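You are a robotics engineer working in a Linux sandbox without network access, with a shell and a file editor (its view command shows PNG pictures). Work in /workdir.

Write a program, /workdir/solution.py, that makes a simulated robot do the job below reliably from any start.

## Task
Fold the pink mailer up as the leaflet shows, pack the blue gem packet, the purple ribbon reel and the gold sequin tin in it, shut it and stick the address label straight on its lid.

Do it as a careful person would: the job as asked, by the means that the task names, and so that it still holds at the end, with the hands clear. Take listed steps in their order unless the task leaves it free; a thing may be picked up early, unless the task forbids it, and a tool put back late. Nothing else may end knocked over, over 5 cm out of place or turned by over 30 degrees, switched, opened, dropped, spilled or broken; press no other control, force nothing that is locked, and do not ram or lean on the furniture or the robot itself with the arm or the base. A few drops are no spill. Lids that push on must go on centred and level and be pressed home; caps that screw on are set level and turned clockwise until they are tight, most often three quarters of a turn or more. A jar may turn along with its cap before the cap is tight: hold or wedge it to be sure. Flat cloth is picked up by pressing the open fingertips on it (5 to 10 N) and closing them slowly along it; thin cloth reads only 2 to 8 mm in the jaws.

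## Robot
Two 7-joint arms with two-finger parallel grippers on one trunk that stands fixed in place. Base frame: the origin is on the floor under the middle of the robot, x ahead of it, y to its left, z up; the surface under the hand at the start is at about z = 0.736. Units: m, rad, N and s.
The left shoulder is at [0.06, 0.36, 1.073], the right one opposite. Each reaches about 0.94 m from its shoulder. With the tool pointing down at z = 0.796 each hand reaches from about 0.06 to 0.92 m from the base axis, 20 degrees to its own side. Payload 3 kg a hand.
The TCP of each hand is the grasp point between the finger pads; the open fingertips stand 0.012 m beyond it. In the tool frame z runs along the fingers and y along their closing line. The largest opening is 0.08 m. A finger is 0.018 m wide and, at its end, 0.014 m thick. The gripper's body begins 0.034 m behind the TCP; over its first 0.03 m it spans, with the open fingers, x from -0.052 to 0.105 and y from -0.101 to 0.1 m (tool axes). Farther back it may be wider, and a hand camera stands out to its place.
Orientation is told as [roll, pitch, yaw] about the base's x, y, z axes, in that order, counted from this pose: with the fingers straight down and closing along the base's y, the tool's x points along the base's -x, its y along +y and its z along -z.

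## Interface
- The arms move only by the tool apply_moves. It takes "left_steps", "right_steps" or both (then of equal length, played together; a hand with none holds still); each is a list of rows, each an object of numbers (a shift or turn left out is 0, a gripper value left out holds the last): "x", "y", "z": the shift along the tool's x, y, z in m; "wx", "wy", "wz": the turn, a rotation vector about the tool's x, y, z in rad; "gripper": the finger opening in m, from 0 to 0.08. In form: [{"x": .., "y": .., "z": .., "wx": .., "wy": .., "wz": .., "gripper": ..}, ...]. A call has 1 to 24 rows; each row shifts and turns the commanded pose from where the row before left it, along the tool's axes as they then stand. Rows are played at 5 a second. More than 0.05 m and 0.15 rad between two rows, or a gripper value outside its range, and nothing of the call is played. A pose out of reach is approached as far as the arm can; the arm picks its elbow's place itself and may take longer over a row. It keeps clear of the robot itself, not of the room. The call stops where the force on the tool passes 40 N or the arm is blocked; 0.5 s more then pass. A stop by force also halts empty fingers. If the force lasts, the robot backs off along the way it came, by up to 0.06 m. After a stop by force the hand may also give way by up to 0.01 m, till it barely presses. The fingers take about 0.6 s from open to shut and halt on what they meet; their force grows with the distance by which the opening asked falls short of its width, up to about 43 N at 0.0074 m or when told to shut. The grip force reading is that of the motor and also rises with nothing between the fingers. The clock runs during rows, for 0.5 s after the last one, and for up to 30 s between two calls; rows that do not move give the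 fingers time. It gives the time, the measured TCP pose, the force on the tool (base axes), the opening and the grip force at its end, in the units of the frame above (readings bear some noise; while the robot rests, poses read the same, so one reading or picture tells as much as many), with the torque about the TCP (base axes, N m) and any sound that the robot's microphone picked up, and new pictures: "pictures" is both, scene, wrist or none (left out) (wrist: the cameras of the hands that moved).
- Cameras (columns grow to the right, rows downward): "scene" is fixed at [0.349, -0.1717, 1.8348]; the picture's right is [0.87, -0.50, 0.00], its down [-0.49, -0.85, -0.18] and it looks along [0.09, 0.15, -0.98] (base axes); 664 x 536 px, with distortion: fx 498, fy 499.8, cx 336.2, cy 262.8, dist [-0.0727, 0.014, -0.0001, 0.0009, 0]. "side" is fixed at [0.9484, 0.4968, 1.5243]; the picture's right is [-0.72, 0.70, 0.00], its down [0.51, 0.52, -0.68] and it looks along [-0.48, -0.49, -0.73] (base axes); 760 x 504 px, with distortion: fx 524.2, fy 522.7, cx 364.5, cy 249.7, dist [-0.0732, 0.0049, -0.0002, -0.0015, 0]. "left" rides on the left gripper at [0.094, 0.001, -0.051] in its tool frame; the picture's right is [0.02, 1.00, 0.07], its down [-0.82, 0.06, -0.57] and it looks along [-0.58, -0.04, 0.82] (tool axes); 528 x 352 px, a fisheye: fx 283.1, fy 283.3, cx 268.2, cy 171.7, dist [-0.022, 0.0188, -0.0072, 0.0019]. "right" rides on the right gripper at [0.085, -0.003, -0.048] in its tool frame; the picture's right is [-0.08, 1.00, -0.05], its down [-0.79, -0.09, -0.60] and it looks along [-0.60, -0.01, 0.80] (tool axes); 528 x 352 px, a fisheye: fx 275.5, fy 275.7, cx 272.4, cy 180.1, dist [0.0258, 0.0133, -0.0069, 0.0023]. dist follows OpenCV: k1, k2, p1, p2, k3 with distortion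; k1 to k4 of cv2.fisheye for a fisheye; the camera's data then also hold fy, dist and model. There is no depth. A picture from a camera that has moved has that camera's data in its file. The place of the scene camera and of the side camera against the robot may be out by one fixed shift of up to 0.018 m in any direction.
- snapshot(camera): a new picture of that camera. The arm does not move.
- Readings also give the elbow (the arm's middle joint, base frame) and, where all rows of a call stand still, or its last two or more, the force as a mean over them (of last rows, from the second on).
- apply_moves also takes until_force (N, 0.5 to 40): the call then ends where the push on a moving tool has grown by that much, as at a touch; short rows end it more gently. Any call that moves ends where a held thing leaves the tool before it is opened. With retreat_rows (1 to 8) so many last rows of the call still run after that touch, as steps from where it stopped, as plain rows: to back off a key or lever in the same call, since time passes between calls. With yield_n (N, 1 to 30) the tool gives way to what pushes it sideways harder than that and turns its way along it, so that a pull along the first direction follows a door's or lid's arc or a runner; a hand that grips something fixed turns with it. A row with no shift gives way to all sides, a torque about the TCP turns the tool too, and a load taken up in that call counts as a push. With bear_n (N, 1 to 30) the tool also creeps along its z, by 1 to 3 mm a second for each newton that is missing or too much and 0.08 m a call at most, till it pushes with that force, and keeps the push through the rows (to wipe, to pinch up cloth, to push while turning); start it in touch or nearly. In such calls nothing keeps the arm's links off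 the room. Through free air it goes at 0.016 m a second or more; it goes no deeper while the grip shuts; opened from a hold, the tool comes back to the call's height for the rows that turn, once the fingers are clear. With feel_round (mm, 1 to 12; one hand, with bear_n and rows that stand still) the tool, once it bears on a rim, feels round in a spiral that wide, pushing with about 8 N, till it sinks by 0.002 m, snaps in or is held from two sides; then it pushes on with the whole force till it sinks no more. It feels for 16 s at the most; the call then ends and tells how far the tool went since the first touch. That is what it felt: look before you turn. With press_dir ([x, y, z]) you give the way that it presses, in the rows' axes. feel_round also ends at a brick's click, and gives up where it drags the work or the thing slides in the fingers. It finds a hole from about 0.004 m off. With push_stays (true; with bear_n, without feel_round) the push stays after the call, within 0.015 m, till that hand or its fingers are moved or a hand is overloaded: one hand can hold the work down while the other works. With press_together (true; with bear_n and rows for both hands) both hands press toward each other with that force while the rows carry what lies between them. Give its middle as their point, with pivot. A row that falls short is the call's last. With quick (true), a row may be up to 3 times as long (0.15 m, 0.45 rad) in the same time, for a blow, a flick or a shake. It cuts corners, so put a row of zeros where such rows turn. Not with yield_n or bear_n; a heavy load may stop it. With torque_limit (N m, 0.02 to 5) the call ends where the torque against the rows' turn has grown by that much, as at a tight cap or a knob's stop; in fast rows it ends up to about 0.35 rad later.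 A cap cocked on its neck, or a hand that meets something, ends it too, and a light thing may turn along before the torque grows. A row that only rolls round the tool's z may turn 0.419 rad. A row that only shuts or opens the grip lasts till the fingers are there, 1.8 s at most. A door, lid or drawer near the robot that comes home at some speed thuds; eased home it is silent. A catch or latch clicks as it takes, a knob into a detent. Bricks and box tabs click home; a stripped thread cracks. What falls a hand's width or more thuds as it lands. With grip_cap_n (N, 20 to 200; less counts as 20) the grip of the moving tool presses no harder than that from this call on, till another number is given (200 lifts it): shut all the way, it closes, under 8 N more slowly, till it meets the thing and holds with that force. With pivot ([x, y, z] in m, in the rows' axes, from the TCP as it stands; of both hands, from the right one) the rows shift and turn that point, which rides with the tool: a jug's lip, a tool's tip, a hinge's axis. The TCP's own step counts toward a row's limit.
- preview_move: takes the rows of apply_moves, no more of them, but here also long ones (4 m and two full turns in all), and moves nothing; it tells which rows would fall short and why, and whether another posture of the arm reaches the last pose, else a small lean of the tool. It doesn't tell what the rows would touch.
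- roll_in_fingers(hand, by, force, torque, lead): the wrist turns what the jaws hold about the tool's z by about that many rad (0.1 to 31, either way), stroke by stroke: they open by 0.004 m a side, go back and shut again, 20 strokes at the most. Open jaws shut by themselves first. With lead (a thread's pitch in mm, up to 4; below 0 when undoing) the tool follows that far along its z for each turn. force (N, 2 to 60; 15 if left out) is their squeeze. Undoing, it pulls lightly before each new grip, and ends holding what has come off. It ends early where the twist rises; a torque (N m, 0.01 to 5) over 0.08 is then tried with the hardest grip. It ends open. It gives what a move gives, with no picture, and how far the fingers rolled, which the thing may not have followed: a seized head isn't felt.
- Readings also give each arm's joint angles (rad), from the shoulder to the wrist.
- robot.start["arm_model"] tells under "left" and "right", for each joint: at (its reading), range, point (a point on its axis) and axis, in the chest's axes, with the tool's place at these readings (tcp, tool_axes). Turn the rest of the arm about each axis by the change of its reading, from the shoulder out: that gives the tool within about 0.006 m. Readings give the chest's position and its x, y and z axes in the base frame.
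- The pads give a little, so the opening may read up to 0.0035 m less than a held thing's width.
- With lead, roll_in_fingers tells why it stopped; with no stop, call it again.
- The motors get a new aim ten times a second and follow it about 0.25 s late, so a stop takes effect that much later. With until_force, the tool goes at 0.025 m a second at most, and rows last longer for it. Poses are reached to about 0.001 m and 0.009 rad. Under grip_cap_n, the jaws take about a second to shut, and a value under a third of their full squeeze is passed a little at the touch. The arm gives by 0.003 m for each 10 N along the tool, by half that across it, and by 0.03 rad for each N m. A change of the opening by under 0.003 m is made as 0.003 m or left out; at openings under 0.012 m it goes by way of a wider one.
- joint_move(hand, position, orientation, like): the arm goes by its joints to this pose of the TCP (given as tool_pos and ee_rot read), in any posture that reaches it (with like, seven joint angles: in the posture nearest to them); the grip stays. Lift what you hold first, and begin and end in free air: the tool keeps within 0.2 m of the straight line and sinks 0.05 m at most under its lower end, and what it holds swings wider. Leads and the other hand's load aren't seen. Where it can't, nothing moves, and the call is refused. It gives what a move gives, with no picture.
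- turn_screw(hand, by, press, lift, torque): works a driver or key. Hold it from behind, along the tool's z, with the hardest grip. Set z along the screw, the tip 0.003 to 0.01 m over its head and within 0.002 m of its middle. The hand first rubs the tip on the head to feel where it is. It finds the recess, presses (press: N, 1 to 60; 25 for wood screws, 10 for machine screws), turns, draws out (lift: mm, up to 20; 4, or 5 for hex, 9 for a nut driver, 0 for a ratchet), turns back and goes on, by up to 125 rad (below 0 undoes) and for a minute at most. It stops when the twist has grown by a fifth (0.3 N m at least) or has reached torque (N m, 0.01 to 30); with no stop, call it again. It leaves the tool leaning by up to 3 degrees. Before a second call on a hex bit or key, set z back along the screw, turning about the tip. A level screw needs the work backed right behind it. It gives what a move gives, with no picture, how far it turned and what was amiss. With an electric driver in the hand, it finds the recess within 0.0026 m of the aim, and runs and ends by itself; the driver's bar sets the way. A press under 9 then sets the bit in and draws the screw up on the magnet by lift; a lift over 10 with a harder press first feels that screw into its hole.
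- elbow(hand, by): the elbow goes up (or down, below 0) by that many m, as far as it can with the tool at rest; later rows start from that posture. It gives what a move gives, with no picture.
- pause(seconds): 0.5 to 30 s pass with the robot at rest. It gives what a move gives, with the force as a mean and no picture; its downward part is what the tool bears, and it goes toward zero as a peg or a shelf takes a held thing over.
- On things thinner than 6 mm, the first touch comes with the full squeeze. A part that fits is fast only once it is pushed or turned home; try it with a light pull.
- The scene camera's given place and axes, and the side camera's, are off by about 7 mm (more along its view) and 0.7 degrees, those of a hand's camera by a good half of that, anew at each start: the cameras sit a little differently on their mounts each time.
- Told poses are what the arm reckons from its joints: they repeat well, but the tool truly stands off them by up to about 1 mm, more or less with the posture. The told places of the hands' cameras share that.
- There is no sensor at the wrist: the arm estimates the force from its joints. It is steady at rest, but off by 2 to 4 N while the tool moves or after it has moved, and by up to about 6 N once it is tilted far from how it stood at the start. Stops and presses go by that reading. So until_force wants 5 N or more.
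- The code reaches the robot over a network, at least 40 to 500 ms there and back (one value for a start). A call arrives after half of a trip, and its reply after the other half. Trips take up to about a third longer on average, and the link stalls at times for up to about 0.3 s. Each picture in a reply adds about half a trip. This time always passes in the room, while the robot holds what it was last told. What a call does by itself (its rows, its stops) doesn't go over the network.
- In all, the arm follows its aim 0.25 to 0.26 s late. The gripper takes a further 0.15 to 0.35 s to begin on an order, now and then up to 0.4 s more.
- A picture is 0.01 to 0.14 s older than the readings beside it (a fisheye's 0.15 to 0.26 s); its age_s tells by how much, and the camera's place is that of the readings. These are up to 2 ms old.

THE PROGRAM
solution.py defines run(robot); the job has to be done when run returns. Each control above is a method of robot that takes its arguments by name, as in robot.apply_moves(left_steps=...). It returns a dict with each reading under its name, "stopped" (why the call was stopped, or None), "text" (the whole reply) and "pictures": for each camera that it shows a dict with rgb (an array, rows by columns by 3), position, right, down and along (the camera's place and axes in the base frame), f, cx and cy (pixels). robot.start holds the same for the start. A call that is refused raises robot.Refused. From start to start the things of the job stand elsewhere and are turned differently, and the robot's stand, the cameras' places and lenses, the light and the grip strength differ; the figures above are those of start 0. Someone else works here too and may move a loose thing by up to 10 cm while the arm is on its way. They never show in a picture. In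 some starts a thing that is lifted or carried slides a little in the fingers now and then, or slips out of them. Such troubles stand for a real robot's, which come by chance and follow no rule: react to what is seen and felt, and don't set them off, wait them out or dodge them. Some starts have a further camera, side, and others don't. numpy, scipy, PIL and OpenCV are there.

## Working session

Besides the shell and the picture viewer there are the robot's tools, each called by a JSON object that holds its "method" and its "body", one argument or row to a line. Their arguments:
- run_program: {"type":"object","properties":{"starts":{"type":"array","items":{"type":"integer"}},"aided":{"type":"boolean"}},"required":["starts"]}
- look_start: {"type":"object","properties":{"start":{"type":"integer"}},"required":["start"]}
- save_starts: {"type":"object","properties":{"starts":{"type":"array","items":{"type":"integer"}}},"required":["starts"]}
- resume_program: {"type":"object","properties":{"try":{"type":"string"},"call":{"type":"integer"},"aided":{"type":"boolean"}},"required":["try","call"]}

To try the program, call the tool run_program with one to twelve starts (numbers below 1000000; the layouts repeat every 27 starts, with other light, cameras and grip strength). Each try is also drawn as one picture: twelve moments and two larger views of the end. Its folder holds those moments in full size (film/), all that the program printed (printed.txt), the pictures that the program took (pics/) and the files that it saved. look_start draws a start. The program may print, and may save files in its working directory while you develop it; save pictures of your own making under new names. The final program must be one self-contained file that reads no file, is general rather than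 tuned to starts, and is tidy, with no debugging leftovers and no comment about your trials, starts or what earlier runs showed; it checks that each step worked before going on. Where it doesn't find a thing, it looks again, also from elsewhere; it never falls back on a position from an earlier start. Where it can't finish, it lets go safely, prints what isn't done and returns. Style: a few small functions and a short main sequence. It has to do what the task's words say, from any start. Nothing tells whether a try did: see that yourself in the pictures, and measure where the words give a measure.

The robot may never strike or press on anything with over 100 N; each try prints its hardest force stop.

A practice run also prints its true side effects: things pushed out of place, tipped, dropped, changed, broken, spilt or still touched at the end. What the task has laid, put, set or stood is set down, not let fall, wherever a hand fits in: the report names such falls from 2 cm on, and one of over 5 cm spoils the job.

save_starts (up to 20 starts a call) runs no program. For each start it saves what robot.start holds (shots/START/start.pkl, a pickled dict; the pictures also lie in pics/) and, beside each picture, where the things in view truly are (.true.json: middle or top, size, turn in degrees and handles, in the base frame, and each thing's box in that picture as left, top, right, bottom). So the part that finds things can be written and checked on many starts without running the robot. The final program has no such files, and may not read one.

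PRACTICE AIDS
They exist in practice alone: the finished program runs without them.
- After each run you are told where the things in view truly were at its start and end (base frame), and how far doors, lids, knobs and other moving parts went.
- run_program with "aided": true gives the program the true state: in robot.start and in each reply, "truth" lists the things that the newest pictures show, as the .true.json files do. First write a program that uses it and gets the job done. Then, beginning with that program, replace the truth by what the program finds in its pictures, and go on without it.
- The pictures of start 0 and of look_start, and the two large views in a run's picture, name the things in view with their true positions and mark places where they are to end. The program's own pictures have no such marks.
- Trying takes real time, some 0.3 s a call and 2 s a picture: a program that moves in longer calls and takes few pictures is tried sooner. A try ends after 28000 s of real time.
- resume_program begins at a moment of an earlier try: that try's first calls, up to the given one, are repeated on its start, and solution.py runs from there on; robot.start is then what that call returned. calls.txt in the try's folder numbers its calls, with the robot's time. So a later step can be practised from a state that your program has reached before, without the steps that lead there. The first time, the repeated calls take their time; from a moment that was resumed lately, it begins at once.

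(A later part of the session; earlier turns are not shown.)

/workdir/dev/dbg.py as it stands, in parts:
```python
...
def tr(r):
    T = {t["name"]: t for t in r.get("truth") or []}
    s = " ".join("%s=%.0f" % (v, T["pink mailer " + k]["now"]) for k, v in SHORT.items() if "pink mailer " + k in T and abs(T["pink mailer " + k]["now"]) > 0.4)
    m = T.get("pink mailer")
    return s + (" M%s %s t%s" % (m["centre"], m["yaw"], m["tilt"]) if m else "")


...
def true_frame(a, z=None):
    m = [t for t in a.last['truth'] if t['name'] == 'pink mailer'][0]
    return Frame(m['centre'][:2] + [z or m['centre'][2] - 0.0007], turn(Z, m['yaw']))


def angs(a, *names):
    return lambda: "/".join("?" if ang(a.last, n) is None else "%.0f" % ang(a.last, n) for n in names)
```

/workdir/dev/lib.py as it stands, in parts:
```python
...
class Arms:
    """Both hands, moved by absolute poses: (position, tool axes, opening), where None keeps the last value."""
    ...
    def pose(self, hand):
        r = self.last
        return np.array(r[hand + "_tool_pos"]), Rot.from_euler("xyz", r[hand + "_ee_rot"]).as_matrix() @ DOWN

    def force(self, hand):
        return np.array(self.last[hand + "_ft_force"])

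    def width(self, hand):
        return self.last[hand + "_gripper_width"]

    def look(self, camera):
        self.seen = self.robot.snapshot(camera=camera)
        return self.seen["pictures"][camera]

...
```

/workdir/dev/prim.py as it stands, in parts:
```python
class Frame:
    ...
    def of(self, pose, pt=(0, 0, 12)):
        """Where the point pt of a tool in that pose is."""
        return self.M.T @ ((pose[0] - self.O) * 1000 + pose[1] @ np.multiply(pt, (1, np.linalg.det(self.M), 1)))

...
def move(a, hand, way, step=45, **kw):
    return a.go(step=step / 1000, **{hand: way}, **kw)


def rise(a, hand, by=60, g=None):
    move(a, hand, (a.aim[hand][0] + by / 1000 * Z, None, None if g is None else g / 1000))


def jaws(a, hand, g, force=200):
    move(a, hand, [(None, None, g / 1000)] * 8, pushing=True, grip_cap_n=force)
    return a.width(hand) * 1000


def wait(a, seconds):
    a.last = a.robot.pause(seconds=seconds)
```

```bash
cd /workdir && cat dev/fold.py dev/dbg.py dev/e12.py dev/e14.py dev/mk
```

```text
def back(R, g=0):
    """The tip of the finger back that faces -x."""
    return 0, -(14 + g / 2) * np.sign(R[0, 1]), 12


def aside(a, f, *hands, g=0):
    a.go(**{h: f.side(h).at(230, 0, 170, FRONT, g=g) for h in hands})


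def hold(a, hand, f, R, pt, g=0, z=3, force=22):
    """Press on the card at the origin of f and keep pressing."""
    move(a, hand, [f.at(0, 0, z + h, R, pt, g) for h in (110, 50, 27, 15, 9, 7, 6)])
    a.touch(hand)
    move(a, hand, [(None,)] * 5, bear_n=force, push_stays=True, press_dir=(a.aim[hand][1].T @ -Z).tolist())


def pry(a, hand, f, L, R=FRONT, g=0, slide=0, show=lambda: ""):
    """Lift a flat flap of length L, whose crease is the y axis of f, with the back of a finger on its edge."""
    def at(x, z, y=0):
        return f.at(x, y, z, turn(Y, -2) @ R, back(R, g), g)

    def arc(t):
        x, z = polar(L - np.interp(t, (0, 10, 45), (3, 4.5, 5)), t)
        return at(x - extra, floor + z)
    move(a, hand, [at(L + 10, 110, slide), at(L + 10, 50, slide)])
    move(a, hand, [at(L - 6, z) for z in (30, 18, 12, 10, 9)])
    a.touch(hand)
    floor, extra = f.of(a.pose(hand), back(R, g))[2] - 3.1, 0
    move(a, hand, at(L - 6, floor + 7)); out = [round(floor, 1)]
    for lift in (30, 45):
        move(a, hand, [at(L + 6, floor + 7), at(L + 6, floor), at(L + 3, floor)], 3)
        move(a, hand, arc(0), 1.5, pushing=True)
        while f.of(a.pose(hand))[0] - f.of(a.aim[hand])[0] < 1.2 and extra < 4:
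            extra += 1
            move(a, hand, arc(0), pushing=True)
        move(a, hand, [arc(t) for t in range(0, lift + 1, 5)], 2.5, pushing=True); out += ['| e%d' % extra, show(), np.round(f.M.T @ a.force(hand))[0]]
    move(a, hand, [at(L + 12, floor + 15), at(L + 12, floor + 15, slide)], 8)
    print(*out, 'rest', show())


def fold(a, hand, f, L, top, R=FRONT, g=0, seconds=15, show=lambda: ""):
    """Push a lifted flap over and hold it there, so that it springs back to about three fifths of that angle."""
    def at(x, z, lean=-2):
        return f.at(x, 0, z, turn(Y, lean) @ R, back(R, g), g)

    def arc(t):
        x, z = np.add(polar(L - np.interp(t, (45, 90), (5, 12)), t), polar(1.5, t - 90))
        return at(x, z + 1.5, np.interp(t, (40, 80), (-2, 15 - g / 8)))
    move(a, hand, [at(L + 12, z) for z in (15, 8, 4, 2, 2)])
    move(a, hand, [arc(t) for t in range(2, 40, 3)], 3)
    move(a, hand, [arc(t) for t in (*np.linspace(40, top, 22), top)], pushing=True); out = [show(), np.round(f.M.T @ a.force(hand))]
    wait(a, seconds)
    move(a, hand, [arc(t) for t in np.linspace(top, 70, 8)] + [at(L, 60), at(L, 130)])
    print(*out, '>', show())


def front_wall(a, f):
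    hold(a, "left", f.sub(-42, 37, 98), turn(Y, 42) @ DOWN, HEEL, 70)
    pry(a, "right", f.sub(-35, -51.5, -90), 60.5, axes(-Z, Y), 56, 90, show=angs(a, 'F'))
    fold(a, "right", f.sub(55, -48.5, -90), 60.5, 162, axes(-Z, Y), 56, show=angs(a, 'F'))
    rise(a, "left", 110)
    aside(a, f, *HANDS)


def front_ear(a, hand, s):
    def at(t, z=26):
        x, y = np.add(polar(36, t), polar(1.5 + abs(polar(9, t)[0]), t - 90))
        return s.at(85 + x, y - 51.5, z, turn(Y, 15) @ FRONT, back(FRONT), 0)
    show = angs(a, hand[0] + 'fe', 'F')
    move(a, hand, [at(-65, z) for z in (110, 60, 40, 30, 26)]); a.look(hand)
    move(a, hand, [at(t) for t in np.linspace(-65, 60, 18)]); print(show(), end=' ')
    move(a, hand, [at(t) for t in np.linspace(60, 158, 14)] + [at(158)]); print(show(), end=' ')
    wait(a, 15)
    move(a, hand, [at(t) for t in np.linspace(158, 65, 8)] + [at(65, 130)]); print('>', show())


def ears(a, hand, f):
    s = f.side(hand)
    hold(a, OTHER[hand], s.sub(-65, 180), turn(Y, -15) @ FRONT, back(FRONT))
    pry(a, hand, s.sub(85, 76), 47, show=angs(a, hand[0] + 'be'))
    fold(a, hand, s.sub(84, 76), 47, 151, show=angs(a, hand[0] + 'be'))
    front_ear(a, hand, s)
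    rise(a, OTHER[hand], 130)
    aside(a, f, *HANDS)


def back_wall(a, f):
    def at(t, g=None, out=0):
        y, z = np.add(polar(42, t), polar(38, t + 90))
        return f.at(85, 51.5 + y - t / 7, 1.5 + z, turn(X, min(t - 32, 24)) @ FRONT, (0, 0, out), g)
    show = angs(a, 'B', 'lid', 'F', 'rbe')
    s = f.side("left")
    hold(a, "left", s.sub(125, 0), turn(Y, 40) @ DOWN, HEEL, 66, force=24)
    pry(a, "right", f.sub(153, 22), 63, show=angs(a, 'Rt', 'Ri')); rise(a, "right", 90)
    move(a, "right", [f.at(85, 90, 100, FRONT, g=40)] + [at(0, 40, out) for out in (40, 15, 4, 0)])
    jaws(a, "right", 0, 20); print('w', a.width('right'), a.last['right_gripper_force'])
    move(a, "right", [at(t) for t in np.linspace(0, 56, 15)], pushing=True); print(show(), a.force('right'))
    move(a, "right", [at(t) for t in np.linspace(56, 90, 22)], pushing=True); a.look('right'); print(show(), a.force('right'))
    move(a, "left", [s.at(160, 0, 60, turn(Y, 40) @ DOWN), s.at(230, -20, 130, FRONT, g=80)]); print(tr(a.last))
    s = true_frame(a, f.O[2]).side("left")
    hold(a, "left", s.sub(85, 22), turn(Y, 13) @ turn(X, 27) @ FRONT, (0, -47 * np.sign(FRONT[0, 1]), 12), 80, 57, 18); print(show(), a.force('left'))
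    jaws(a, "right", 30)
    move(a, "right", [at(90, 30, 60)])
    aside(a, f, "right")


def side_wall(a, hand, s):
    H = hand[0].upper(); show = angs(a, H + 'o', H + 't', H + 'i')
    a.look(hand)
    move(a, hand, s.at(245, 26, 50, FRONT, g=0))
    fold(a, hand, s.sub(153, 26), 63, 140, seconds=1, show=show)

    def lift(t, g=None, out=0):
        x, z = polar(np.interp(t, (0, 30), (68, 65)), t)
        return s.at(88.2 + x, -18, 1.5 + z, turn(Y, -t / 7) @ FRONT, (0, 0, 42 + out), g)
    move(a, hand, [lift(0, 70, out) for out in (70, 30, 10, 0)])
    jaws(a, hand, 0, 20); print('w', a.width(hand), show()); assert a.width(hand) > .0015
    move(a, hand, [lift(t) for t in np.linspace(0, 85, 24)], pushing=True); print(show(), a.force(hand))
    wait(a, 8)
    move(a, hand, [lift(t) for t in np.linspace(85, 55, 6)], pushing=True)
    jaws(a, hand, 60); print('rest', show())
    move(a, hand, lift(50, 60, 60))


def roll_in(a, hand, s):
    H = hand[0].upper(); show = angs(a, H + 'o', H + 't', H + 'i', 'F', 'B')

    def at(x, z, g=52, lean=15):
        return s.at(x, -12, z, turn(Y, lean) @ FRONT, (0, g / 2 * np.sign(FRONT[0, 1]), 12), g)
    move(a, hand, [at(230, 130), at(230, 72)], 30)
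    move(a, hand, [at(128, 72), at(118, 55)], 5); print(show(), a.force(hand))
    move(a, hand, at(90, 53), 3); print(show(), a.force(hand))
    move(a, hand, at(90, 24), 2, pushing=True); print(show(), a.force(hand))
    for g, lean in ((42, 8), (32, 0), (24, 0), (17, 0), (9, 0)):
        move(a, hand, at(90, 26, g, lean)[:2], 3, pushing=True)
        jaws(a, hand, g)
    print(a.width(hand), show(), a.force(hand)); a.look('scene')
    for k in range(9):
        move(a, hand, (a.aim[hand][0] - 0.002 * Z,), 0.5, pushing=True); print(round(s.of(a.pose(hand))[2], 1), show(), np.round(a.force(hand)))
        if a.force(hand)[2] > 20: break
    for d in (X, Y):
        p = a.aim[hand][0]; move(a, hand, [(p + k * 0.004 * s.M @ d,) for k in (-1, 1, -1, 1, 0)], 2, pushing=True); print(round(s.of(a.pose(hand))[2], 1), show(), np.round(a.force(hand)))
    jaws(a, hand, 60); rise(a, hand, 70); print(show()); a.look(hand); a.look('side')

STRICT = True
SHORT = {"front wall": "F", "back wall": "B", "left front ear": "lfe", "right front ear": "rfe", "left back ear": "lbe", "right back ear": "rbe",
         "left outer wall": "Lo", "left wall top": "Lt", "left inner wall": "Li", "right outer wall": "Ro", "right wall top": "Rt", "right inner wall": "Ri",
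         "lid": "lid", "left lid wing": "lw", "right lid wing": "rw", "tuck flap": "tuck"}


def tr(r):
    T = {t["name"]: t for t in r.get("truth") or []}
    s = " ".join("%s=%.0f" % (v, T["pink mailer " + k]["now"]) for k, v in SHORT.items() if "pink mailer " + k in T and abs(T["pink mailer " + k]["now"]) > 0.4)
    m = T.get("pink mailer")
    return s + (" M%s %s t%s" % (m["centre"], m["yaw"], m["tilt"]) if m else "")


def mm(v):
    return np.round(np.asarray(v) * 1000, 1).tolist()


def note(r):
    keys = ("time:", "stops so far", "left_", "right_", "chest", "left joints", "right joints")
    return " | ".join(l for l in r["text"].split("\n") if not l.startswith(keys) and "as much as was asked" not in l)


_play = Arms.play


def _logged(self, tracks, **kw):
    s = _play(self, tracks, **kw)
    n = note(self.last)
    if n:
        print("  ! t=%.0f" % self.last["time"], n[:110])
        if "passed its limit" in n and STRICT: raise SystemExit
    return s


Arms.play = _logged


def ang(r, short):
    for t in r.get("truth") or []:
        if SHORT.get(t["name"][12:]) == short:
            return t["now"]


class Spy:
    """Logs every call of the robot."""
    def __init__(self, robot):
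        self._r, self.start, self.Refused = robot, robot.start, robot.Refused
        open("log.txt", "w").close()
        self._dump("start", {}, robot.start)
    def _dump(self, name, kw, r):
        import json
        with open("log.txt", "a") as f:
            f.write(json.dumps((name, kw, {k: v for k, v in r.items() if k != "pictures"}), default=lambda o: np.asarray(o).tolist()) + "\n")
    def __getattr__(self, name):
        def call(**kw):
            r = getattr(self._r, name)(**kw)
            self._dump(name, kw, r)
            return r
        return call


_init = Arms.__init__
Arms.__init__ = lambda self, robot: _init(self, robot if type(robot).__name__ == "Mock" else Spy(robot))


def true_frame(a, z=None):
    m = [t for t in a.last['truth'] if t['name'] == 'pink mailer'][0]
    return Frame(m['centre'][:2] + [z or m['centre'][2] - 0.0007], turn(Z, m['yaw']))


def angs(a, *names):
    return lambda: "/".join("?" if ang(a.last, n) is None else "%.0f" % ang(a.last, n) for n in names)

def run(robot):
    a = Arms(robot); f = true_frame(a); now = lambda: true_frame(a, f.O[2])
    aside(a, f, *HANDS); a.look('right')
    print('# F'); front_wall(a, f); print(tr(a.last))
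    for h in HANDS[::-1]:
        a.look('scene')
        print('# ears', h); ears(a, h, now()); print(tr(a.last))
    print('# B'); back_wall(a, now()); print(tr(a.last))
    print('# side'); side_wall(a, 'right', now()); print(tr(a.last))
    print('# roll'); roll_in(a, 'right', now()); print(tr(a.last))

def run(robot):
    a = Arms(robot); f = true_frame(a, .7393); now = lambda: true_frame(a, f.O[2])
    print('# B'); back_wall(a, now()); print(tr(a.last)); a.look('side')
    print('# side'); side_wall(a, 'right', now()); print(tr(a.last))
    print('# roll'); roll_in(a, 'right', now()); print(tr(a.last))
#!/bin/bash
cd /workdir/dev; cat lib.py "$@" > ../solution.py; python3 -m py_compile ../solution.py
```

```bash
cd /workdir && cat dev/e15.py; ls runs | tail -5; cat runs/045_start15/printed.txt; tail -40 runs/045_start15/calls.txt | cut -c1-150; cat dev/mock.py; cat dev/box.py
```

```text
def run(robot):
    a = Arms(robot); f = true_frame(a); now = lambda: true_frame(a, f.O[2])
    aside(a, f, *HANDS)
    hold(a, "left", f.side('left').sub(125, 0), turn(Y, 40) @ DOWN, HEEL, 66)
    side_wall(a, 'right', now()); roll_in(a, 'right', now()); print(tr(a.last))
041_start15
042_start15
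043_start15
044_start15
045_start15
# B
0.0 | e1 13/14 10.0 | e1 14/31 5.0 rest 1/12
w 0.0029 19.0
53/?/?/89 [ 3.2 -1.7  3.2]
?/?/?/88 [ 2.5 -1.6  2.1]
F=84 B=84 rfe=90 rbe=87 Rt=1 Ri=12 M[0.524, -0.017, 0.74] -95.0 t0
?/?/?/88 [-3.5  0.7 15.5]
F=84 B=89 lfe=91 lbe=91 M[0.527, -0.018, 0.74] -94.0 t0
# side
5/11/132 [-1. -1.  0.] > ?/?/72
w 0.003 2/3/84
82/-2/24 [ 0.9 -3.   2. ]
rest 46/-1/45
lfe=91 rfe=90 lbe=95 Lo=1 Rt=-1 Ri=45 rw=-2 M[0.528, -0.017, 0.74] -96.0 t0
# roll
74/6/100/?/? [-2.2 -1.3  2.6]
87/3/96/?/? [-1.  -3.3  3.3]
89/8/118/?/? [1.2 0.1 2.2]
  ! t=420 stopped in row 3 (right hand): the held thing left the tool; the commanded pose is now the measured one
  ! t=426 stopped in row 2 (right hand): the held thing left the tool; the commanded pose is now the measured one
0.0096 90/55/123/?/? [-2.  -2.3  1.3]
25.5 90/58/121/?/? [-3. -4.  6.]
  ! t=431 stopped in row 1 (right hand): the held thing left the tool; the commanded pose is now the measured one
24.3 90/54/121/?/? [-1. -1.  2.]
  ! t=432 stopped in row 3 (right hand): the held thing left the tool; the commanded pose is now the measured one
23.8 90/57/121/?/? [ 2.  3. -1.]
23.5 90/58/121/?/? [1. 2. 3.]
20.9 90/58/120/?/? [-1.  1.  4.]
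20.9 90/59/120/?/? [-1.  1.  8.]
20.8 90/59/119/?/? [-3. -0. 13.]
20.6 90/60/119/?/? [-5. -1. 18.]
20.4 90/64/115/?/? [-7. -2. 22.]
19.9 90/69/110/?/? [-5. -4. 20.]
19.9 90/69/110/?/? [-1. -4. 19.]
90/55/103/?/?
lfe=91 rfe=90 lbe=92 Lo=1 Ro=90 Rt=55 Ri=103 rw=-1 M[0.53, -0.018, 0.74] -96.0 t0
118 363.2 s pause
119 366.3 s apply_moves
120 369.0 s apply_moves
121 374.1 s apply_moves
122 379.6 s apply_moves
123 388.4 s pause
124 390.3 s apply_moves
125 393.4 s apply_moves
126 394.6 s apply_moves
127 396.3 s apply_moves
128 401.8 s apply_moves
129 402.7 s apply_moves
130 405.5 s apply_moves
131 409.2 s apply_moves
132 410.3 s apply_moves
133 413.1 s apply_moves
134 414.2 s apply_moves
135 416.9 s apply_moves
136 418.1 s apply_moves
137 420.1 s apply_moves
138 421.3 s apply_moves
139 424.0 s apply_moves
140 425.5 s apply_moves
141 428.2 s apply_moves
142 428.4 s snapshot
143 430.1 s apply_moves
144 430.9 s apply_moves
145 432.3 s apply_moves
146 433.8 s apply_moves
147 435.4 s apply_moves
148 436.9 s apply_moves
149 438.4 s apply_moves
150 439.9 s apply_moves
151 441.5 s apply_moves
152 445.4 s apply_moves
153 449.3 s apply_moves
154 452.7 s apply_moves
155 453.9 s apply_moves
156 454.1 s snapshot
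157 454.4 s snapshot
"""usage: mock.py start [x y yaw]: dry run of solution.py; prints per call clearance problems."""
import sys,importlib.util,copy
sys.path.insert(0,'/workdir/dev')
from tools import *
from arm import *
class Mock:
    class Refused(Exception): pass
    def __init__(s,i,pose=None,verbose=False):
        s.start=start(i); T=truth(i); s.v=verbose
        if pose: T['pink mailer']['centre'][:2]=pose[:2]; T['pink mailer']['yaw']=pose[2]
        for j in range(27):
            for k,t in truth(j).items():
                if 'now' in t: T.setdefault(k,t)
        s.truth=s.start['truth']=sorted(T.values(),key=lambda t:t['name']!='pink mailer'); s.z=T['pink mailer']['foot_top_z'][0]
        s.Q={h:np.array(s.start[h+'_joint angles']) for h in HANDS}; s.G={h:.08 for h in HANDS}; s.t=0; s.n=0
        s.P={h:(np.array(s.start[h+'_tool_pos']),Rot.from_euler('xyz',s.start[h+'_ee_rot']).as_matrix()@DOWN) for h in HANDS}
        s.tag='';s.rec={}
    def reply(s,stopped=None):
        r=dict(stopped=stopped,text='time: ',time=s.t,truth=s.truth,pictures=s.start['pictures']); s.n+=1
        for h in HANDS:
            r.update({h+'_tool_pos':s.P[h][0].tolist(),h+'_ee_rot':Rot.from_matrix(s.P[h][1]@DOWN.T).as_euler('xyz').tolist(),h+'_ft_force':[0,0,0],h+'_gripper_width':max(s.G[h],.002),h+'_joint angles':s.Q[h].tolist(),h+'_gripper_force':0})
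        return r
    def note(s,err):
        d,pair,zmin,ymin,xmax=gap(s.Q,s.G); o=s.rec.setdefault(s.tag,[(9,),(9,),9,9,0,(0,)])
        s.rec[s.tag]=[min(o[0],(d,pair,s.n+1)),min(o[1],margin(s.Q)+(s.n+1,)),min(o[2],zmin-s.z),min(o[3],ymin),max(o[4],xmax-s.truth[0]['centre'][0]),max(o[5],(round(float(err),3),s.n+1))]
    def apply_moves(s,**kw):
        sim=simulate(s.Q,s.G,kw,dict(s.P))
        for k,(Q,G,err,P) in enumerate(sim):
            big=max(abs(Q[h]-s.Q[h]).max() for h in HANDS)>.03
            s.Q,s.G,s.P=Q,G,P; s.t+=.2
            if big or k==len(sim)-1: s.note(err)
            if 'until_force' in kw and abs((sim[-1][3][[h for h in HANDS if kw.get(h+'_steps')][0]][0]-sim[0][3][[h for h in HANDS if kw.get(h+'_steps')][0]][0])[2])<.002:
                if k==3: s.note(err); return s.reply('touch')
            elif 'until_force' in kw:
                h=[h for h in HANDS if kw.get(h+'_steps')][0]
                if (fingerpts(G[h])[:,:3]@P[h][1].T+P[h][0])[:,2].min()<s.z+.001: s.note(err); return s.reply('touch')
        return s.reply()
    def joint_move(s,hand,position,orientation,like=None):
        s.P[hand]=np.array(position),Rot.from_euler('xyz',orientation).as_matrix()@DOWN
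        s.Q[hand],e=ik(hand,like,*s.P[hand],it=60,like=np.array(like)); s.note(e); return s.reply()
    def pause(s,seconds): s.t+=seconds; return s.reply()
    def snapshot(s,camera): return s.reply()
    def report(s):
        for k,(d,m,z,y,x,e) in s.rec.items():
            print('%-12s gap %4.0f %s@%d joint %s low %3.0f ymin %.2f leaflet %.2f%s'%(k,d[0]*1000,d[1],d[2],m,z*1000,y,x,' SHORT %s'%(e,) if e[0]>.002 else ''))
if __name__=='__main__':
    sp=importlib.util.spec_from_file_location('sol','/workdir/solution.py'); m=importlib.util.module_from_spec(sp); sp.loader.exec_module(m)
    r=Mock(int(sys.argv[1]),[float(v) for v in sys.argv[2:5]])
    m.print=lambda *a,**k: setattr(r,'tag',a[0][2:14]) if a and str(a[0]).startswith('# ') else None
    try: m.run(r)
    finally: r.report()
"""Point cloud of the mailer (mm, mailer frame) at given hinge angles, and distances to the hand."""
import numpy as np, cv2
from scipy.spatial.transform import Rotation as Rot
def rc(x0,x1,y0,y1): return [(x0,y0),(x1,y0),(x1,y1),(x0,y1)]
EAR=[(85,54.5),(132,54.5),(132,97),(108,110),(85,111)]
WING=[(77,116),(90,118),(103,125),(118,140),(129,163),(130,186),(77,205)]
PAN={'base':(None,None,None,rc(-88.2,88.2,-51.5,51.5)),'F':('base',(0,-51.5),(-1,0),rc(-85,85,-112,-51.5)),'B':('base',(0,51.5),(1,0),rc(-85,85,51.5,112.7)),
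 'lid':('B',(0,112.7),(1,0),rc(-77,77,112.7,212.2)),'tuck':('lid',(0,212.2),(1,0),rc(-74,74,212.2,266))}
for s,l,L in((1,'r','R'),(-1,'l','L')):
    m=lambda P,t=1:[(s*x,t*y) for x,y in P]
    PAN.update({l+'fe':('F',(85*s,0),(0,-s),m(EAR,-1)),l+'be':('B',(85*s,0),(0,-s),m(EAR)),l+'w':('lid',(77*s,0),(0,-s),m(WING)),
     L+'o':('base',(88.2*s,0),(0,-s),m(rc(88.2,149.2,-51.5,51.5))),L+'t':(L+'o',(149.2*s,0),(0,-s),m(rc(149.2,156,-48,48))),L+'i':(L+'t',(156*s,0),(0,-s),m([(156,-48),(216,-46),(216,46),(156,48)]))})
def fill(P,s=6):
    P=np.array(P,np.float32); out=[a+(b-a)*t for a,b in zip(P,np.roll(P,-1,0)) for t in np.arange(0,1,s/np.linalg.norm(b-a))]
    out+=[(x,y) for x in np.arange(P[:,0].min(),P[:,0].max(),2*s) for y in np.arange(P[:,1].min(),P[:,1].max(),2*s) if cv2.pointPolygonTest(P,(float(x),float(y)),False)>0]
    return np.c_[np.array(out),np.full(len(out),1.5)]
PTS={k:fill(v[3]) for k,v in PAN.items()}
def place(k,P,A):
    while PAN[k][0]:
        par,o,ax,_=PAN[k]; o=np.r_[o,1.5]; P=(P-o)@Rot.from_rotvec(np.r_[ax,0]*np.radians(A.get(k,0))).as_matrix().T+o; k=par
    return P
def boxcloud(A,zmin=5):
    C=[(k,place(k,P,A)) for k,P in PTS.items()]; C=[(k,P[P[:,2]>zmin]) for k,P in C]
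    return np.vstack([P for k,P in C]+[[[0,0,-500]]]),[k for k,P in C for _ in P]+['-']
BODY=[((-30,30),(-101,101),(-100,-34)),((-52,-30),(-20,20),(-86,-46)),((30,115),(-25,25),(-85,-50)),((-45,45),(-45,45),(-250,-100))]
def handdist(C,p,R,g=None):
    """distance (mm) of cloud to the hand body (and fingers if g given); p,R in the cloud's frame"""
    Q=(C-p)@R; B=BODY+([((-9,9),(g/2,g/2+14),(-34,12)),((-9,9),(-g/2-14,-g/2),(-34,12))] if g is not None else [])
    D=[]
    for b in B:
        b=np.array(b); q=np.maximum(b[:,0]-Q,Q-b[:,1]); D.append(np.linalg.norm(np.maximum(q,0),axis=1)+np.minimum(q.max(1),0))
    D=np.array(D); i,j=np.unravel_index(D.argmin(),D.shape); return D[i,j]-1.5,i,j
```

```bash
cd /workdir && ls runs/045_start15 runs/045_start15/pics runs/045_start15/film; cat dev/tools.py; cat dev/lg.py; diff <(cat dev/lib.py dev/prim.py dev/fold.py dev/dbg.py dev/e15.py) solution.py | head
```

```text
runs/045_start15:
calls.txt
film
film.png
log.txt
pics
printed.txt
solution.py

runs/045_start15/film:
00_0s.png
01_18s.png
02_48s.png
03_74s.png
04_100s.png
05_122s.png
06_178s.png
07_214s.png
08_279s.png
09_331s.png
10_417s.png
11_455s.png

runs/045_start15/pics:
134_right.json
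134_right.png
143_side.json
143_side.png
144_right.json
144_right.png
178_scene.json
178_scene.png
193_right.json
193_right.png
194_side.json
194_side.png
import sys,pickle,json,glob,os
sys.path.insert(0,'/workdir/dev')
from lib import *
def start(i): return pickle.load(open(f'/workdir/shots/{i}/start.pkl','rb'))
def truth(i):
    T={}
    for f in glob.glob(f'/workdir/shots/{i}/pics/*.true.json'):
        for t in json.load(open(f))['things']: T[t['name']]=t
    return T
def loadcam(png):
    c=json.load(open(png[:-4]+'.json'))
    for k in ('position','right','down','along','dist'): c[k]=np.array(c[k])
    c['rgb']=cv2.imread(png)[:,:,::-1].copy()
    return c
def topdown(cam,z,x0=0.1,x1=1.1,y0=-0.75,y1=0.65,res=0.002):
    xs=np.arange(x1,x0,-res); ys=np.arange(y1,y0,-res)
    P=np.stack([*np.meshgrid(xs,ys,indexing='ij'),np.full((len(xs),len(ys)),z)],-1)
    uv=project(cam,P).astype(np.float32)
    return cv2.remap(cam['rgb'],uv[...,0],uv[...,1],cv2.INTER_LINEAR)[:,:,::-1].copy()
def rect(cam,o,ex,ey,xr,yr,res,grid=0.01):
    xs=np.arange(xr[0],xr[1],res); ys=np.arange(yr[1],yr[0],-res)
    P=np.array(o)+xs[None,:,None]*np.array(ex)+ys[:,None,None]*np.array(ey)
    uv=project(cam,P).astype(np.float32)
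    im=cv2.remap(cam['rgb'],uv[...,0],uv[...,1],cv2.INTER_CUBIC)[:,:,::-1].copy()
    if grid:
        ov=im.copy()
        for x in np.arange(np.ceil(xr[0]/grid),xr[1]/grid)*grid:
            c=int(round((x-xr[0])/res)); cv2.line(ov,(c,0),(c,9999),(255,255,0),1); 
        for y in np.arange(np.ceil(yr[0]/grid),yr[1]/grid)*grid:
            r=int(round((yr[1]-y)/res)); cv2.line(ov,(0,r),(9999,r),(255,255,0),1)
        im=cv2.addWeighted(im,.8,ov,.2,0)
        for x in np.arange(np.ceil(xr[0]/grid/2),xr[1]/grid/2)*grid*2: cv2.putText(im,'%d'%round(x*1000),(int((x-xr[0])/res)-10,12),0,0.35,(0,255,255),1)
        for y in np.arange(np.ceil(yr[0]/grid/2),yr[1]/grid/2)*grid*2: cv2.putText(im,'%d'%round(y*1000),(0,int((yr[1]-y)/res)+4),0,0.35,(0,255,255),1)
    return im
"""lg.py run a b : calls a..b of a run in the mailer frame"""
import sys,glob; sys.path.insert(0,'/workdir/dev')
from arm import *
from lib import *
exec(open('/workdir/dev/dbg.py').read())
L=load(glob.glob('/workdir/runs/%s*/log.txt'%sys.argv[1])[0]); m=None
for i,(n,kw,r) in enumerate(L):
    m=([t for t in r.get('truth') or [] if t['name']=='pink mailer']+[m])[0]
    if i==0: z=m['foot_top_z'][0]+.0003
    if not int(sys.argv[2])<=i<=int(sys.argv[3]) or 'left_tool_pos' not in r: continue
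    M=turn(Z,m['yaw']); O=np.array(m['centre'][:2]+[z]); s=''
    for h in HANDS:
        if h+'_steps' in kw or len(sys.argv)>4:
            R=Rot.from_euler('xyz',r[h+'_ee_rot']).as_matrix()@DOWN
            s+=' %s(%.0f %.0f %.1f)F(%.0f %.0f %.0f)g%.0f'%(h[0],*(M.T@(r[h+'_tool_pos']+R[:,2]*.012-O)*1000),*(M.T@r[h+'_ft_force']),r[h+'_gripper_width']*1000)
    g=gap({h:np.array(r[h+'_joint angles']) for h in HANDS},{h:r[h+'_gripper_width'] for h in HANDS})
    print(i,'%.0fs'%r['time'],s,'gap%.0f'%(g[0]*1000) if g[0]<.03 else '',tr(r).split('M')[0],'M%.0f,%.0f,%.0f'%(O[0]*1000,O[1]*1000,m['yaw']),note(r)[:50])
407,410c407,410
<     a = Arms(robot); f = true_frame(a); now = lambda: true_frame(a, f.O[2])
<     aside(a, f, *HANDS)
<     hold(a, "left", f.side('left').sub(125, 0), turn(Y, 40) @ DOWN, HEEL, 66)
<     side_wall(a, 'right', now()); roll_in(a, 'right', now()); print(tr(a.last))
---
>     a = Arms(robot); f = true_frame(a, .7393); now = lambda: true_frame(a, f.O[2])
>     print('# B'); back_wall(a, now()); print(tr(a.last)); a.look('side')
>     print('# side'); side_wall(a, 'right', now()); print(tr(a.last))
>     print('# roll'); roll_in(a, 'right', now()); print(tr(a.last))
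```

View /workdir/runs/045_start15/film.png

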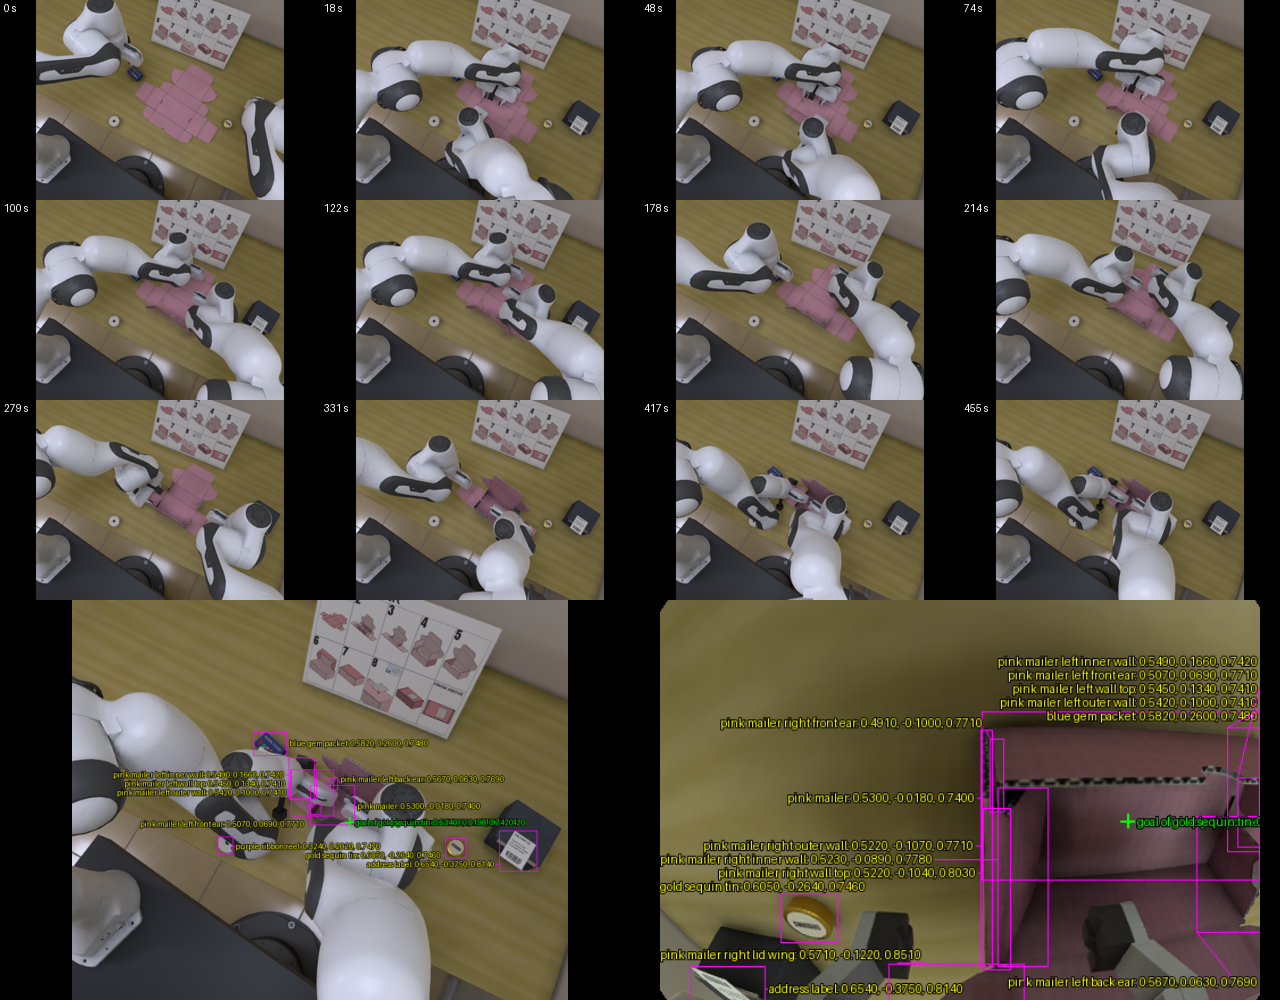

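View /workdir/runs/045_start15/pics/193_right.png

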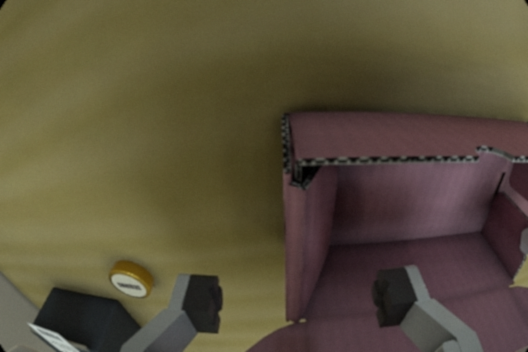

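View /workdir/start0/pics/000_scene.png

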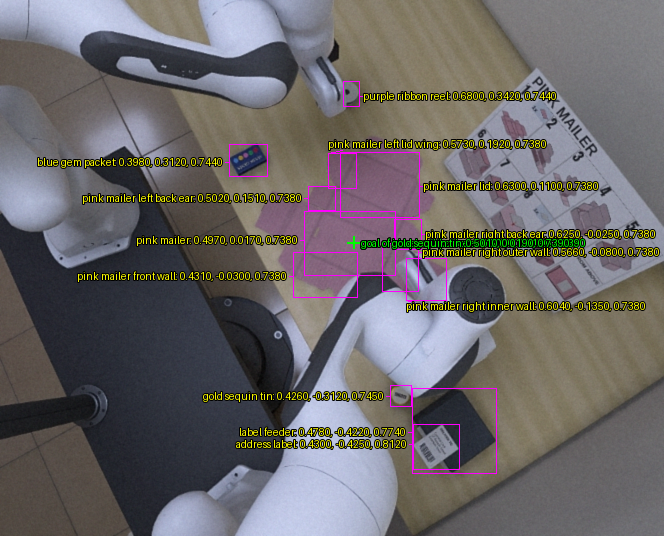

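```bash
cd /workdir && python3 dev/lg.py 045 58 74 both; python3 - <<'E'
import json
L=[json.loads(l) for l in open('/workdir/runs/045_start15/log.txt')]
r=L[-5][2]
print(r['text'])
for t in r['truth']:
    if 'right' in t['name'] and ('inner' in t['name'] or 'top' in t['name']) or t['name']=='pink mailer': print(t)
E
```

```text
58 424s  l(-130 17 35.9)F(-1 -3 17)g80 r(80 -15 25.9)F(-0 -0 2)g18 gap19 lfe=91 rfe=90 lbe=91 rbe=90 Lo=1 Ro=90 Rt=36 Ri=130  M530,-19,-95 
59 426s  l(-131 15 35.9)F(-1 -3 17)g80 r(83 -14 26.0)F(-3 -1 2)g12 gap22 lfe=91 rfe=90 lbe=91 rbe=90 Lo=1 Ro=90 Rt=45 Ri=128  M530,-19,-96 stopped in row 2 (right hand): the held thing left
60 428s  l(-131 15 35.9)F(-1 -3 17)g80 r(84 -14 26.3)F(2 -2 1)g10 gap23 lfe=91 rfe=90 lbe=90 rbe=90 Lo=1 Ro=90 Rt=55 Ri=123  M530,-19,-96 
62 430s  l(-131 15 35.9)F(-1 -3 17)g80 r(85 -14 25.5)F(4 -3 6)g9 gap24 lfe=91 rfe=90 lbe=90 rbe=90 Lo=1 Ro=90 Rt=58 Ri=121  M530,-19,-96 
63 431s  l(-131 15 35.9)F(-1 -3 17)g80 r(83 -14 24.3)F(1 -1 2)g12 gap22 lfe=91 rfe=90 lbe=90 rbe=90 Lo=1 Ro=90 Rt=54 Ri=121  M530,-19,-96 stopped in row 1 (right hand): the held thing left
64 432s  l(-131 15 36.0)F(-1 -3 17)g80 r(84 -14 23.8)F(-3 2 -1)g10 gap23 lfe=91 rfe=90 lbe=91 rbe=90 Lo=1 Ro=90 Rt=57 Ri=121  M530,-19,-96 stopped in row 3 (right hand): the held thing left
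65 434s  l(-131 15 36.0)F(-2 -3 17)g80 r(84 -14 23.5)F(-2 0 3)g10 gap22 lfe=91 rfe=90 lbe=91 rbe=90 Lo=1 Ro=90 Rt=58 Ri=121  M530,-19,-96 
66 435s  l(-131 15 36.0)F(-2 -3 17)g80 r(84 -14 20.9)F(-1 -1 4)g10 gap24 lfe=91 rfe=90 lbe=91 rbe=90 Lo=1 Ro=90 Rt=58 Ri=120  M530,-19,-96 
67 437s  l(-131 15 36.0)F(-2 -2 17)g80 r(84 -14 20.9)F(-1 -1 8)g10 gap23 lfe=91 rfe=90 lbe=91 rbe=90 Lo=1 Ro=90 Rt=59 Ri=120  M530,-19,-96 
68 438s  l(-131 15 36.0)F(-2 -2 17)g80 r(84 -14 20.8)F(1 -3 13)g10 gap23 lfe=91 rfe=90 lbe=91 rbe=90 Lo=1 Ro=90 Rt=59 Ri=119  M530,-19,-96 
69 440s  l(-131 15 36.0)F(-2 -2 17)g80 r(84 -14 20.6)F(2 -5 18)g10 gap24 lfe=91 rfe=90 lbe=91 rbe=90 Lo=1 Ro=90 Rt=60 Ri=119  M530,-19,-96 
70 442s  l(-131 14 36.0)F(-2 -2 17)g80 r(84 -14 20.4)F(3 -7 22)g10 gap23 lfe=91 rfe=90 lbe=91 rbe=90 Lo=1 Ro=90 Rt=64 Ri=115  M530,-19,-96 
71 445s  l(-131 14 36.0)F(-2 -2 17)g80 r(84 -14 19.9)F(5 -5 20)g10 gap23 lfe=91 rfe=90 lbe=91 rbe=90 Lo=1 Ro=90 Rt=69 Ri=110  M530,-19,-96 
72 449s  l(-131 14 35.9)F(-2 -2 17)g80 r(84 -14 19.9)F(4 -1 19)g10 gap24 lfe=91 rfe=90 lbe=91 rbe=90 Lo=1 Ro=90 Rt=69 Ri=110  M531,-19,-96 
73 453s  l(-130 15 35.6)F(-2 -2 18)g80 r(85 -12 20.7)F(-1 -0 3)g60 gap24 lfe=91 rfe=90 lbe=92 rbe=90 Lo=1 Ro=90 Rt=59 Ri=105  M530,-18,-96 
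74 454s  l(-130 15 35.5)F(-2 -2 18)g80 r(85 -15 82.0)F(-2 -0 0)g60  lfe=91 rfe=90 lbe=92 Lo=1 Ro=90 Rt=55 Ri=103 rw=-1  M530,-18,-96 
time: 449.3
left_tool_pos: [0.5528, 0.1133, 0.7855]
left_ee_rot: [-0.281, -0.47, 0.042]
left_ft_force: [-1.6, 2.4, 16.9]
left_still pressing with: 18
left_wrist_torque: [-0.91, -0.24, -0.15]
left_gripper_width: 0.08
left_gripper_force: 0.1
left_joint angles: [0.335, 0.595, 0.122, 2.438, 0.03, -0.426, 0.363]
left_elbow: [0.288, 0.27, 1.2889]
right_tool_pos: [0.5084, -0.1012, 0.7712]
right_ee_rot: [0.002, -0.009, -0.097]
right_ft_force: [-1.1, -3.6, 18.8]
right_wrist_torque: [-0.1, -0.28, 0.12]
right_gripper_width: 0.01
right_gripper_force: 4.6
right_joint angles: [0.974, 0.545, -0.384, 2.281, 0.525, 0.387, 0.248]
right_elbow: [0.2141, -0.1881, 1.3041]
right joints allow a turn about the tool's z of: [2.269, -5.061]
chest position: [-0.0004, -0.0002, 1.0731]
chest axes: [[1.0, 0.0, 0.0007], [0.0, 1.0, 0.0001], [-0.0007, -0.0001, 1.0]]
{'name': 'pink mailer', 'centre': [0.531, -0.019, 0.74], 'size': [0.176, 0.103, 0.003], 'yaw': -96.0, 'tilt': 0, 'foot_top_z': [0.739, 0.742]}
{'name': 'pink mailer right inner wall', 'centre': [0.523, -0.1, 0.774], 'handles': [[0.523, -0.099, 0.752]], 'moves': 'turns', 'axis': [-1.0, 0.1, 0.0], 'pivot': [0.523, -0.1, 0.804], 'now': 109.8, 'shut_open': [90.0, 0.0]}
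{'name': 'pink mailer right wall top', 'centre': [0.522, -0.103, 0.803], 'moves': 'turns', 'axis': [-1.0, 0.1, 0.0], 'pivot': [0.522, -0.106, 0.801], 'now': 69.3, 'shut_open': [90.0, 0.0]}
```

```bash
cd /workdir && cat > dev/e16.py <<'E'

def run(robot):
    a = Arms(robot); s = f = true_frame(a, .7393); hand = 'right'
    show = angs(a, 'Ro', 'Rt', 'Ri', 'F', 'B')
    def say(t): print(t, np.round(s.of(a.pose(hand)), 1), show(), np.round(s.M.T @ a.force(hand)), a.width(hand), a.last['right_gripper_force'], a.last['right_wrist_torque'])
    say('0')
    jaws(a, hand, 0, 30); say('squeeze')
    jaws(a, hand, 13); say('13')
    jaws(a, hand, 0, 30); say('squeeze')
    jaws(a, hand, 13); say('13')
    move(a, hand, (a.aim[hand][0] - 0.002 * Z,), 0.5, pushing=True); say('down')
    p = a.aim[hand][0]
    for k in (-3, 3, 0):
        move(a, hand, (p + k * 0.001 * s.M @ X,), 1, pushing=True); say('x%d' % k)
    jaws(a, hand, 0, 30); say('squeeze')
    a.look('scene'); wait(a, .5); print(tr(a.last))
    jaws(a, hand, 40); say('open')
    rise(a, hand, 70); say('up')
E
dev/mk prim.py fold.py dbg.py e16.py
```

```text
(no output)
```

{"method": "resume_program", "body": {
  "try": "045_start15",
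  "call": 153,
  "aided": true
}}

```text
start 15: the program ran to its end; ended at 475 s after 13 calls; force stops 0; side effects: kit box left back ear is still touched; picture: runs/046_start15/film.png
truly, at the start (base frame, m): pink mailer middle [0.526, -0.018, 0.74], turned -92.0 degrees; blue gem packet middle [0.582, 0.26, 0.748], turned -102.0 degrees; pink mailer inside top [0.53, -0.018, 0.742], turned -92.0 degrees; purple ribbon reel middle [0.324, 0.202, 0.747], turned 98.0 degrees; gold sequin tin middle [0.605, -0.264, 0.746], turned -97.0 degrees; address label middle [0.654, -0.375, 0.814], turned -94.0 degrees; label feeder middle [0.702, -0.379, 0.776], turned -94.0 degrees; pink mailer left inner wall middle [0.532, 0.168, 0.74], turned to -0.0 degrees (shut 90.0, open 0.0); pink mailer left wall top middle [0.531, 0.135, 0.74], turned to -0.0 degrees (shut 90.0, open 0.0); pink mailer left outer wall middle [0.53, 0.101, 0.74], turned to -0.0 degrees (shut 90.0, open 0.0); pink mailer right inner wall middle [0.521, -0.204, 0.74], turned to -0.0 degrees (shut 90.0, open 0.0); pink mailer left back ear middle [0.61, 0.087, 0.74], turned to 0.0 degrees (shut 90.0, open 0.0); pink mailer left front ear middle [0.449, 0.092, 0.74], turned to -0.0 degrees (shut 90.0, open 0.0); pink mailer right wall top middle [0.522, -0.171, 0.74], turned to -0.0 degrees (shut 90.0, open 0.0); pink mailer right back ear middle [0.604, -0.128, 0.74], turned to 0.0 degrees (shut 90.0, open 0.0); pink mailer right outer wall middle [0.523, -0.137, 0.74], turned to -0.0 degrees (shut 90.0, open 0.0)
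truly, at the end (base frame, m): pink mailer middle [0.53, -0.018, 0.74], turned -96.0 degrees; blue gem packet middle [0.582, 0.26, 0.748], turned -102.0 degrees; pink mailer inside top [0.534, -0.019, 0.742], turned -96.0 degrees; purple ribbon reel middle [0.324, 0.202, 0.747], turned 98.0 degrees; gold sequin tin middle [0.605, -0.264, 0.746], turned -97.0 degrees; address label middle [0.654, -0.375, 0.814], turned -94.0 degrees; pink mailer right wall top middle [0.522, -0.104, 0.803], turned to 56.1 degrees (shut 90.0, open 0.0); pink mailer left outer wall middle [0.542, 0.1, 0.741], turned to 0.9 degrees (shut 90.0, open 0.0); pink mailer left wall top middle [0.546, 0.134, 0.741], turned to 0.2 degrees (shut 90.0, open 0.0); pink mailer left back ear middle [0.567, 0.062, 0.769], turned to 92.4 degrees (shut 90.0, open 0.0); pink mailer right inner wall middle [0.523, -0.09, 0.778], turned to 101.8 degrees (shut 90.0, open 0.0); pink mailer right outer wall middle [0.522, -0.106, 0.771], turned to 89.8 degrees (shut 90.0, open 0.0); pink mailer right front ear middle [0.491, -0.1, 0.771], turned to 89.6 degrees (shut 90.0, open 0.0); pink mailer left front ear middle [0.508, 0.069, 0.771], turned to 90.6 degrees (shut 90.0, open 0.0); pink mailer left inner wall middle [0.549, 0.166, 0.742], turned to 0.0 degrees (shut 90.0, open 0.0); pink mailer right lid wing middle [0.571, -0.122, 0.851], turned to -1.4 degrees (shut 90.0, open 0.0)
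truly, parts that move: pink mailer left inner wall turns from 90 (shut) to 0 (open) degrees: -0 at the start, -0 to -0 on the way, 0 at the end; pink mailer left wall top turns from 90 (shut) to 0 (open) degrees: -0 at the start, -0 to 0.3 on the way, 0.2 at the end; pink mailer left outer wall turns from 90 (shut) to 0 (open) degrees: -0 at the start, -0 to 1.2 on the way, 0.9 at the end; pink mailer right inner wall turns from 90 (shut) to 0 (open) degrees: -0 at the start, -0 to 139.5 on the way, 101.8 at the end; pink mailer left back ear turns from 90 (shut) to 0 (open) degrees: 0 at the start, 0 to 95.2 on the way, 92.4 at the end; pink mailer left front ear turns from 90 (shut) to 0 (open) degrees: -0 at the start, -0 to 90.7 on the way, 90.6 at the end; pink mailer right wall top turns from 90 (shut) to 0 (open) degrees: -0 at the start, -2.2 to 70.6 on the way, 56.1 at the end; pink mailer right back ear turns from 90 (shut) to 0 (open) degrees: 0 at the start, 0 to 90.2 on the way, 89.5 at the end
0 [ 84.4 -13.7  19.9] 90/69/110/?/? [ 4. -1. 19.] 0.01 4.7 [-0.1, -0.28, 0.12]
squeeze [ 84.6 -13.7  19.9] 90/69/111/?/? [ 3. -1. 19.] 0.0092 26.4 [-0.21, -0.32, -0.03]
13 [ 84.3 -13.3  20.5] 90/63/113/?/? [-2. -1.  3.] 0.0133 0.0 [0.15, -0.18, -0.13]
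squeeze [ 84.4 -13.4  20.4] 90/64/116/?/? [-1.  1.  2.] 0.0091 25.3 [0.09, -0.07, -0.23]
13 [ 84.7 -13.5  20.5] 90/63/114/?/? [-0.  0.  3.] 0.0132 0.2 [0.15, -0.05, -0.21]
down [ 84.2 -13.4  20. ] 90/69/108/?/? [ 4. -3. 24.] 0.0131 0.7 [0.33, -0.6, -0.13]
x-3 [ 84.  -13.3  19.9] 90/70/107/?/? [10. -4. 26.] 0.0131 0.0 [0.53, -0.27, -0.14]
x3 [ 84.4 -13.3  19.8] 90/70/107/?/? [-2. -3. 23.] 0.0132 0.5 [0.12, -0.5, -0.18]
x0 [ 84.3 -13.3  19.8] 90/71/107/?/? [ 4. -5. 26.] 0.0131 0.0 [0.26, -0.34, -0.06]
squeeze [ 84.6 -13.3  19.9] 90/70/110/?/? [ 4. -3. 24.] 0.0092 29.2 [0.0, -0.35, -0.01]
lfe=91 rfe=90 lbe=92 rbe=90 Lo=1 Ro=90 Rt=70 Ri=110 M[0.531, -0.018, 0.74] -96.0 t0
open [ 84.  -13.4  20.9] 90/60/104/?/? [0. 1. 1.] 0.0402 0.1 [0.14, 0.0, -0.11]
up [ 84.3 -14.8  80.2] 90/56/102/?/? [-0. -1.  0.] 0.0402 0.1 [0.02, -0.15, -0.04]
```

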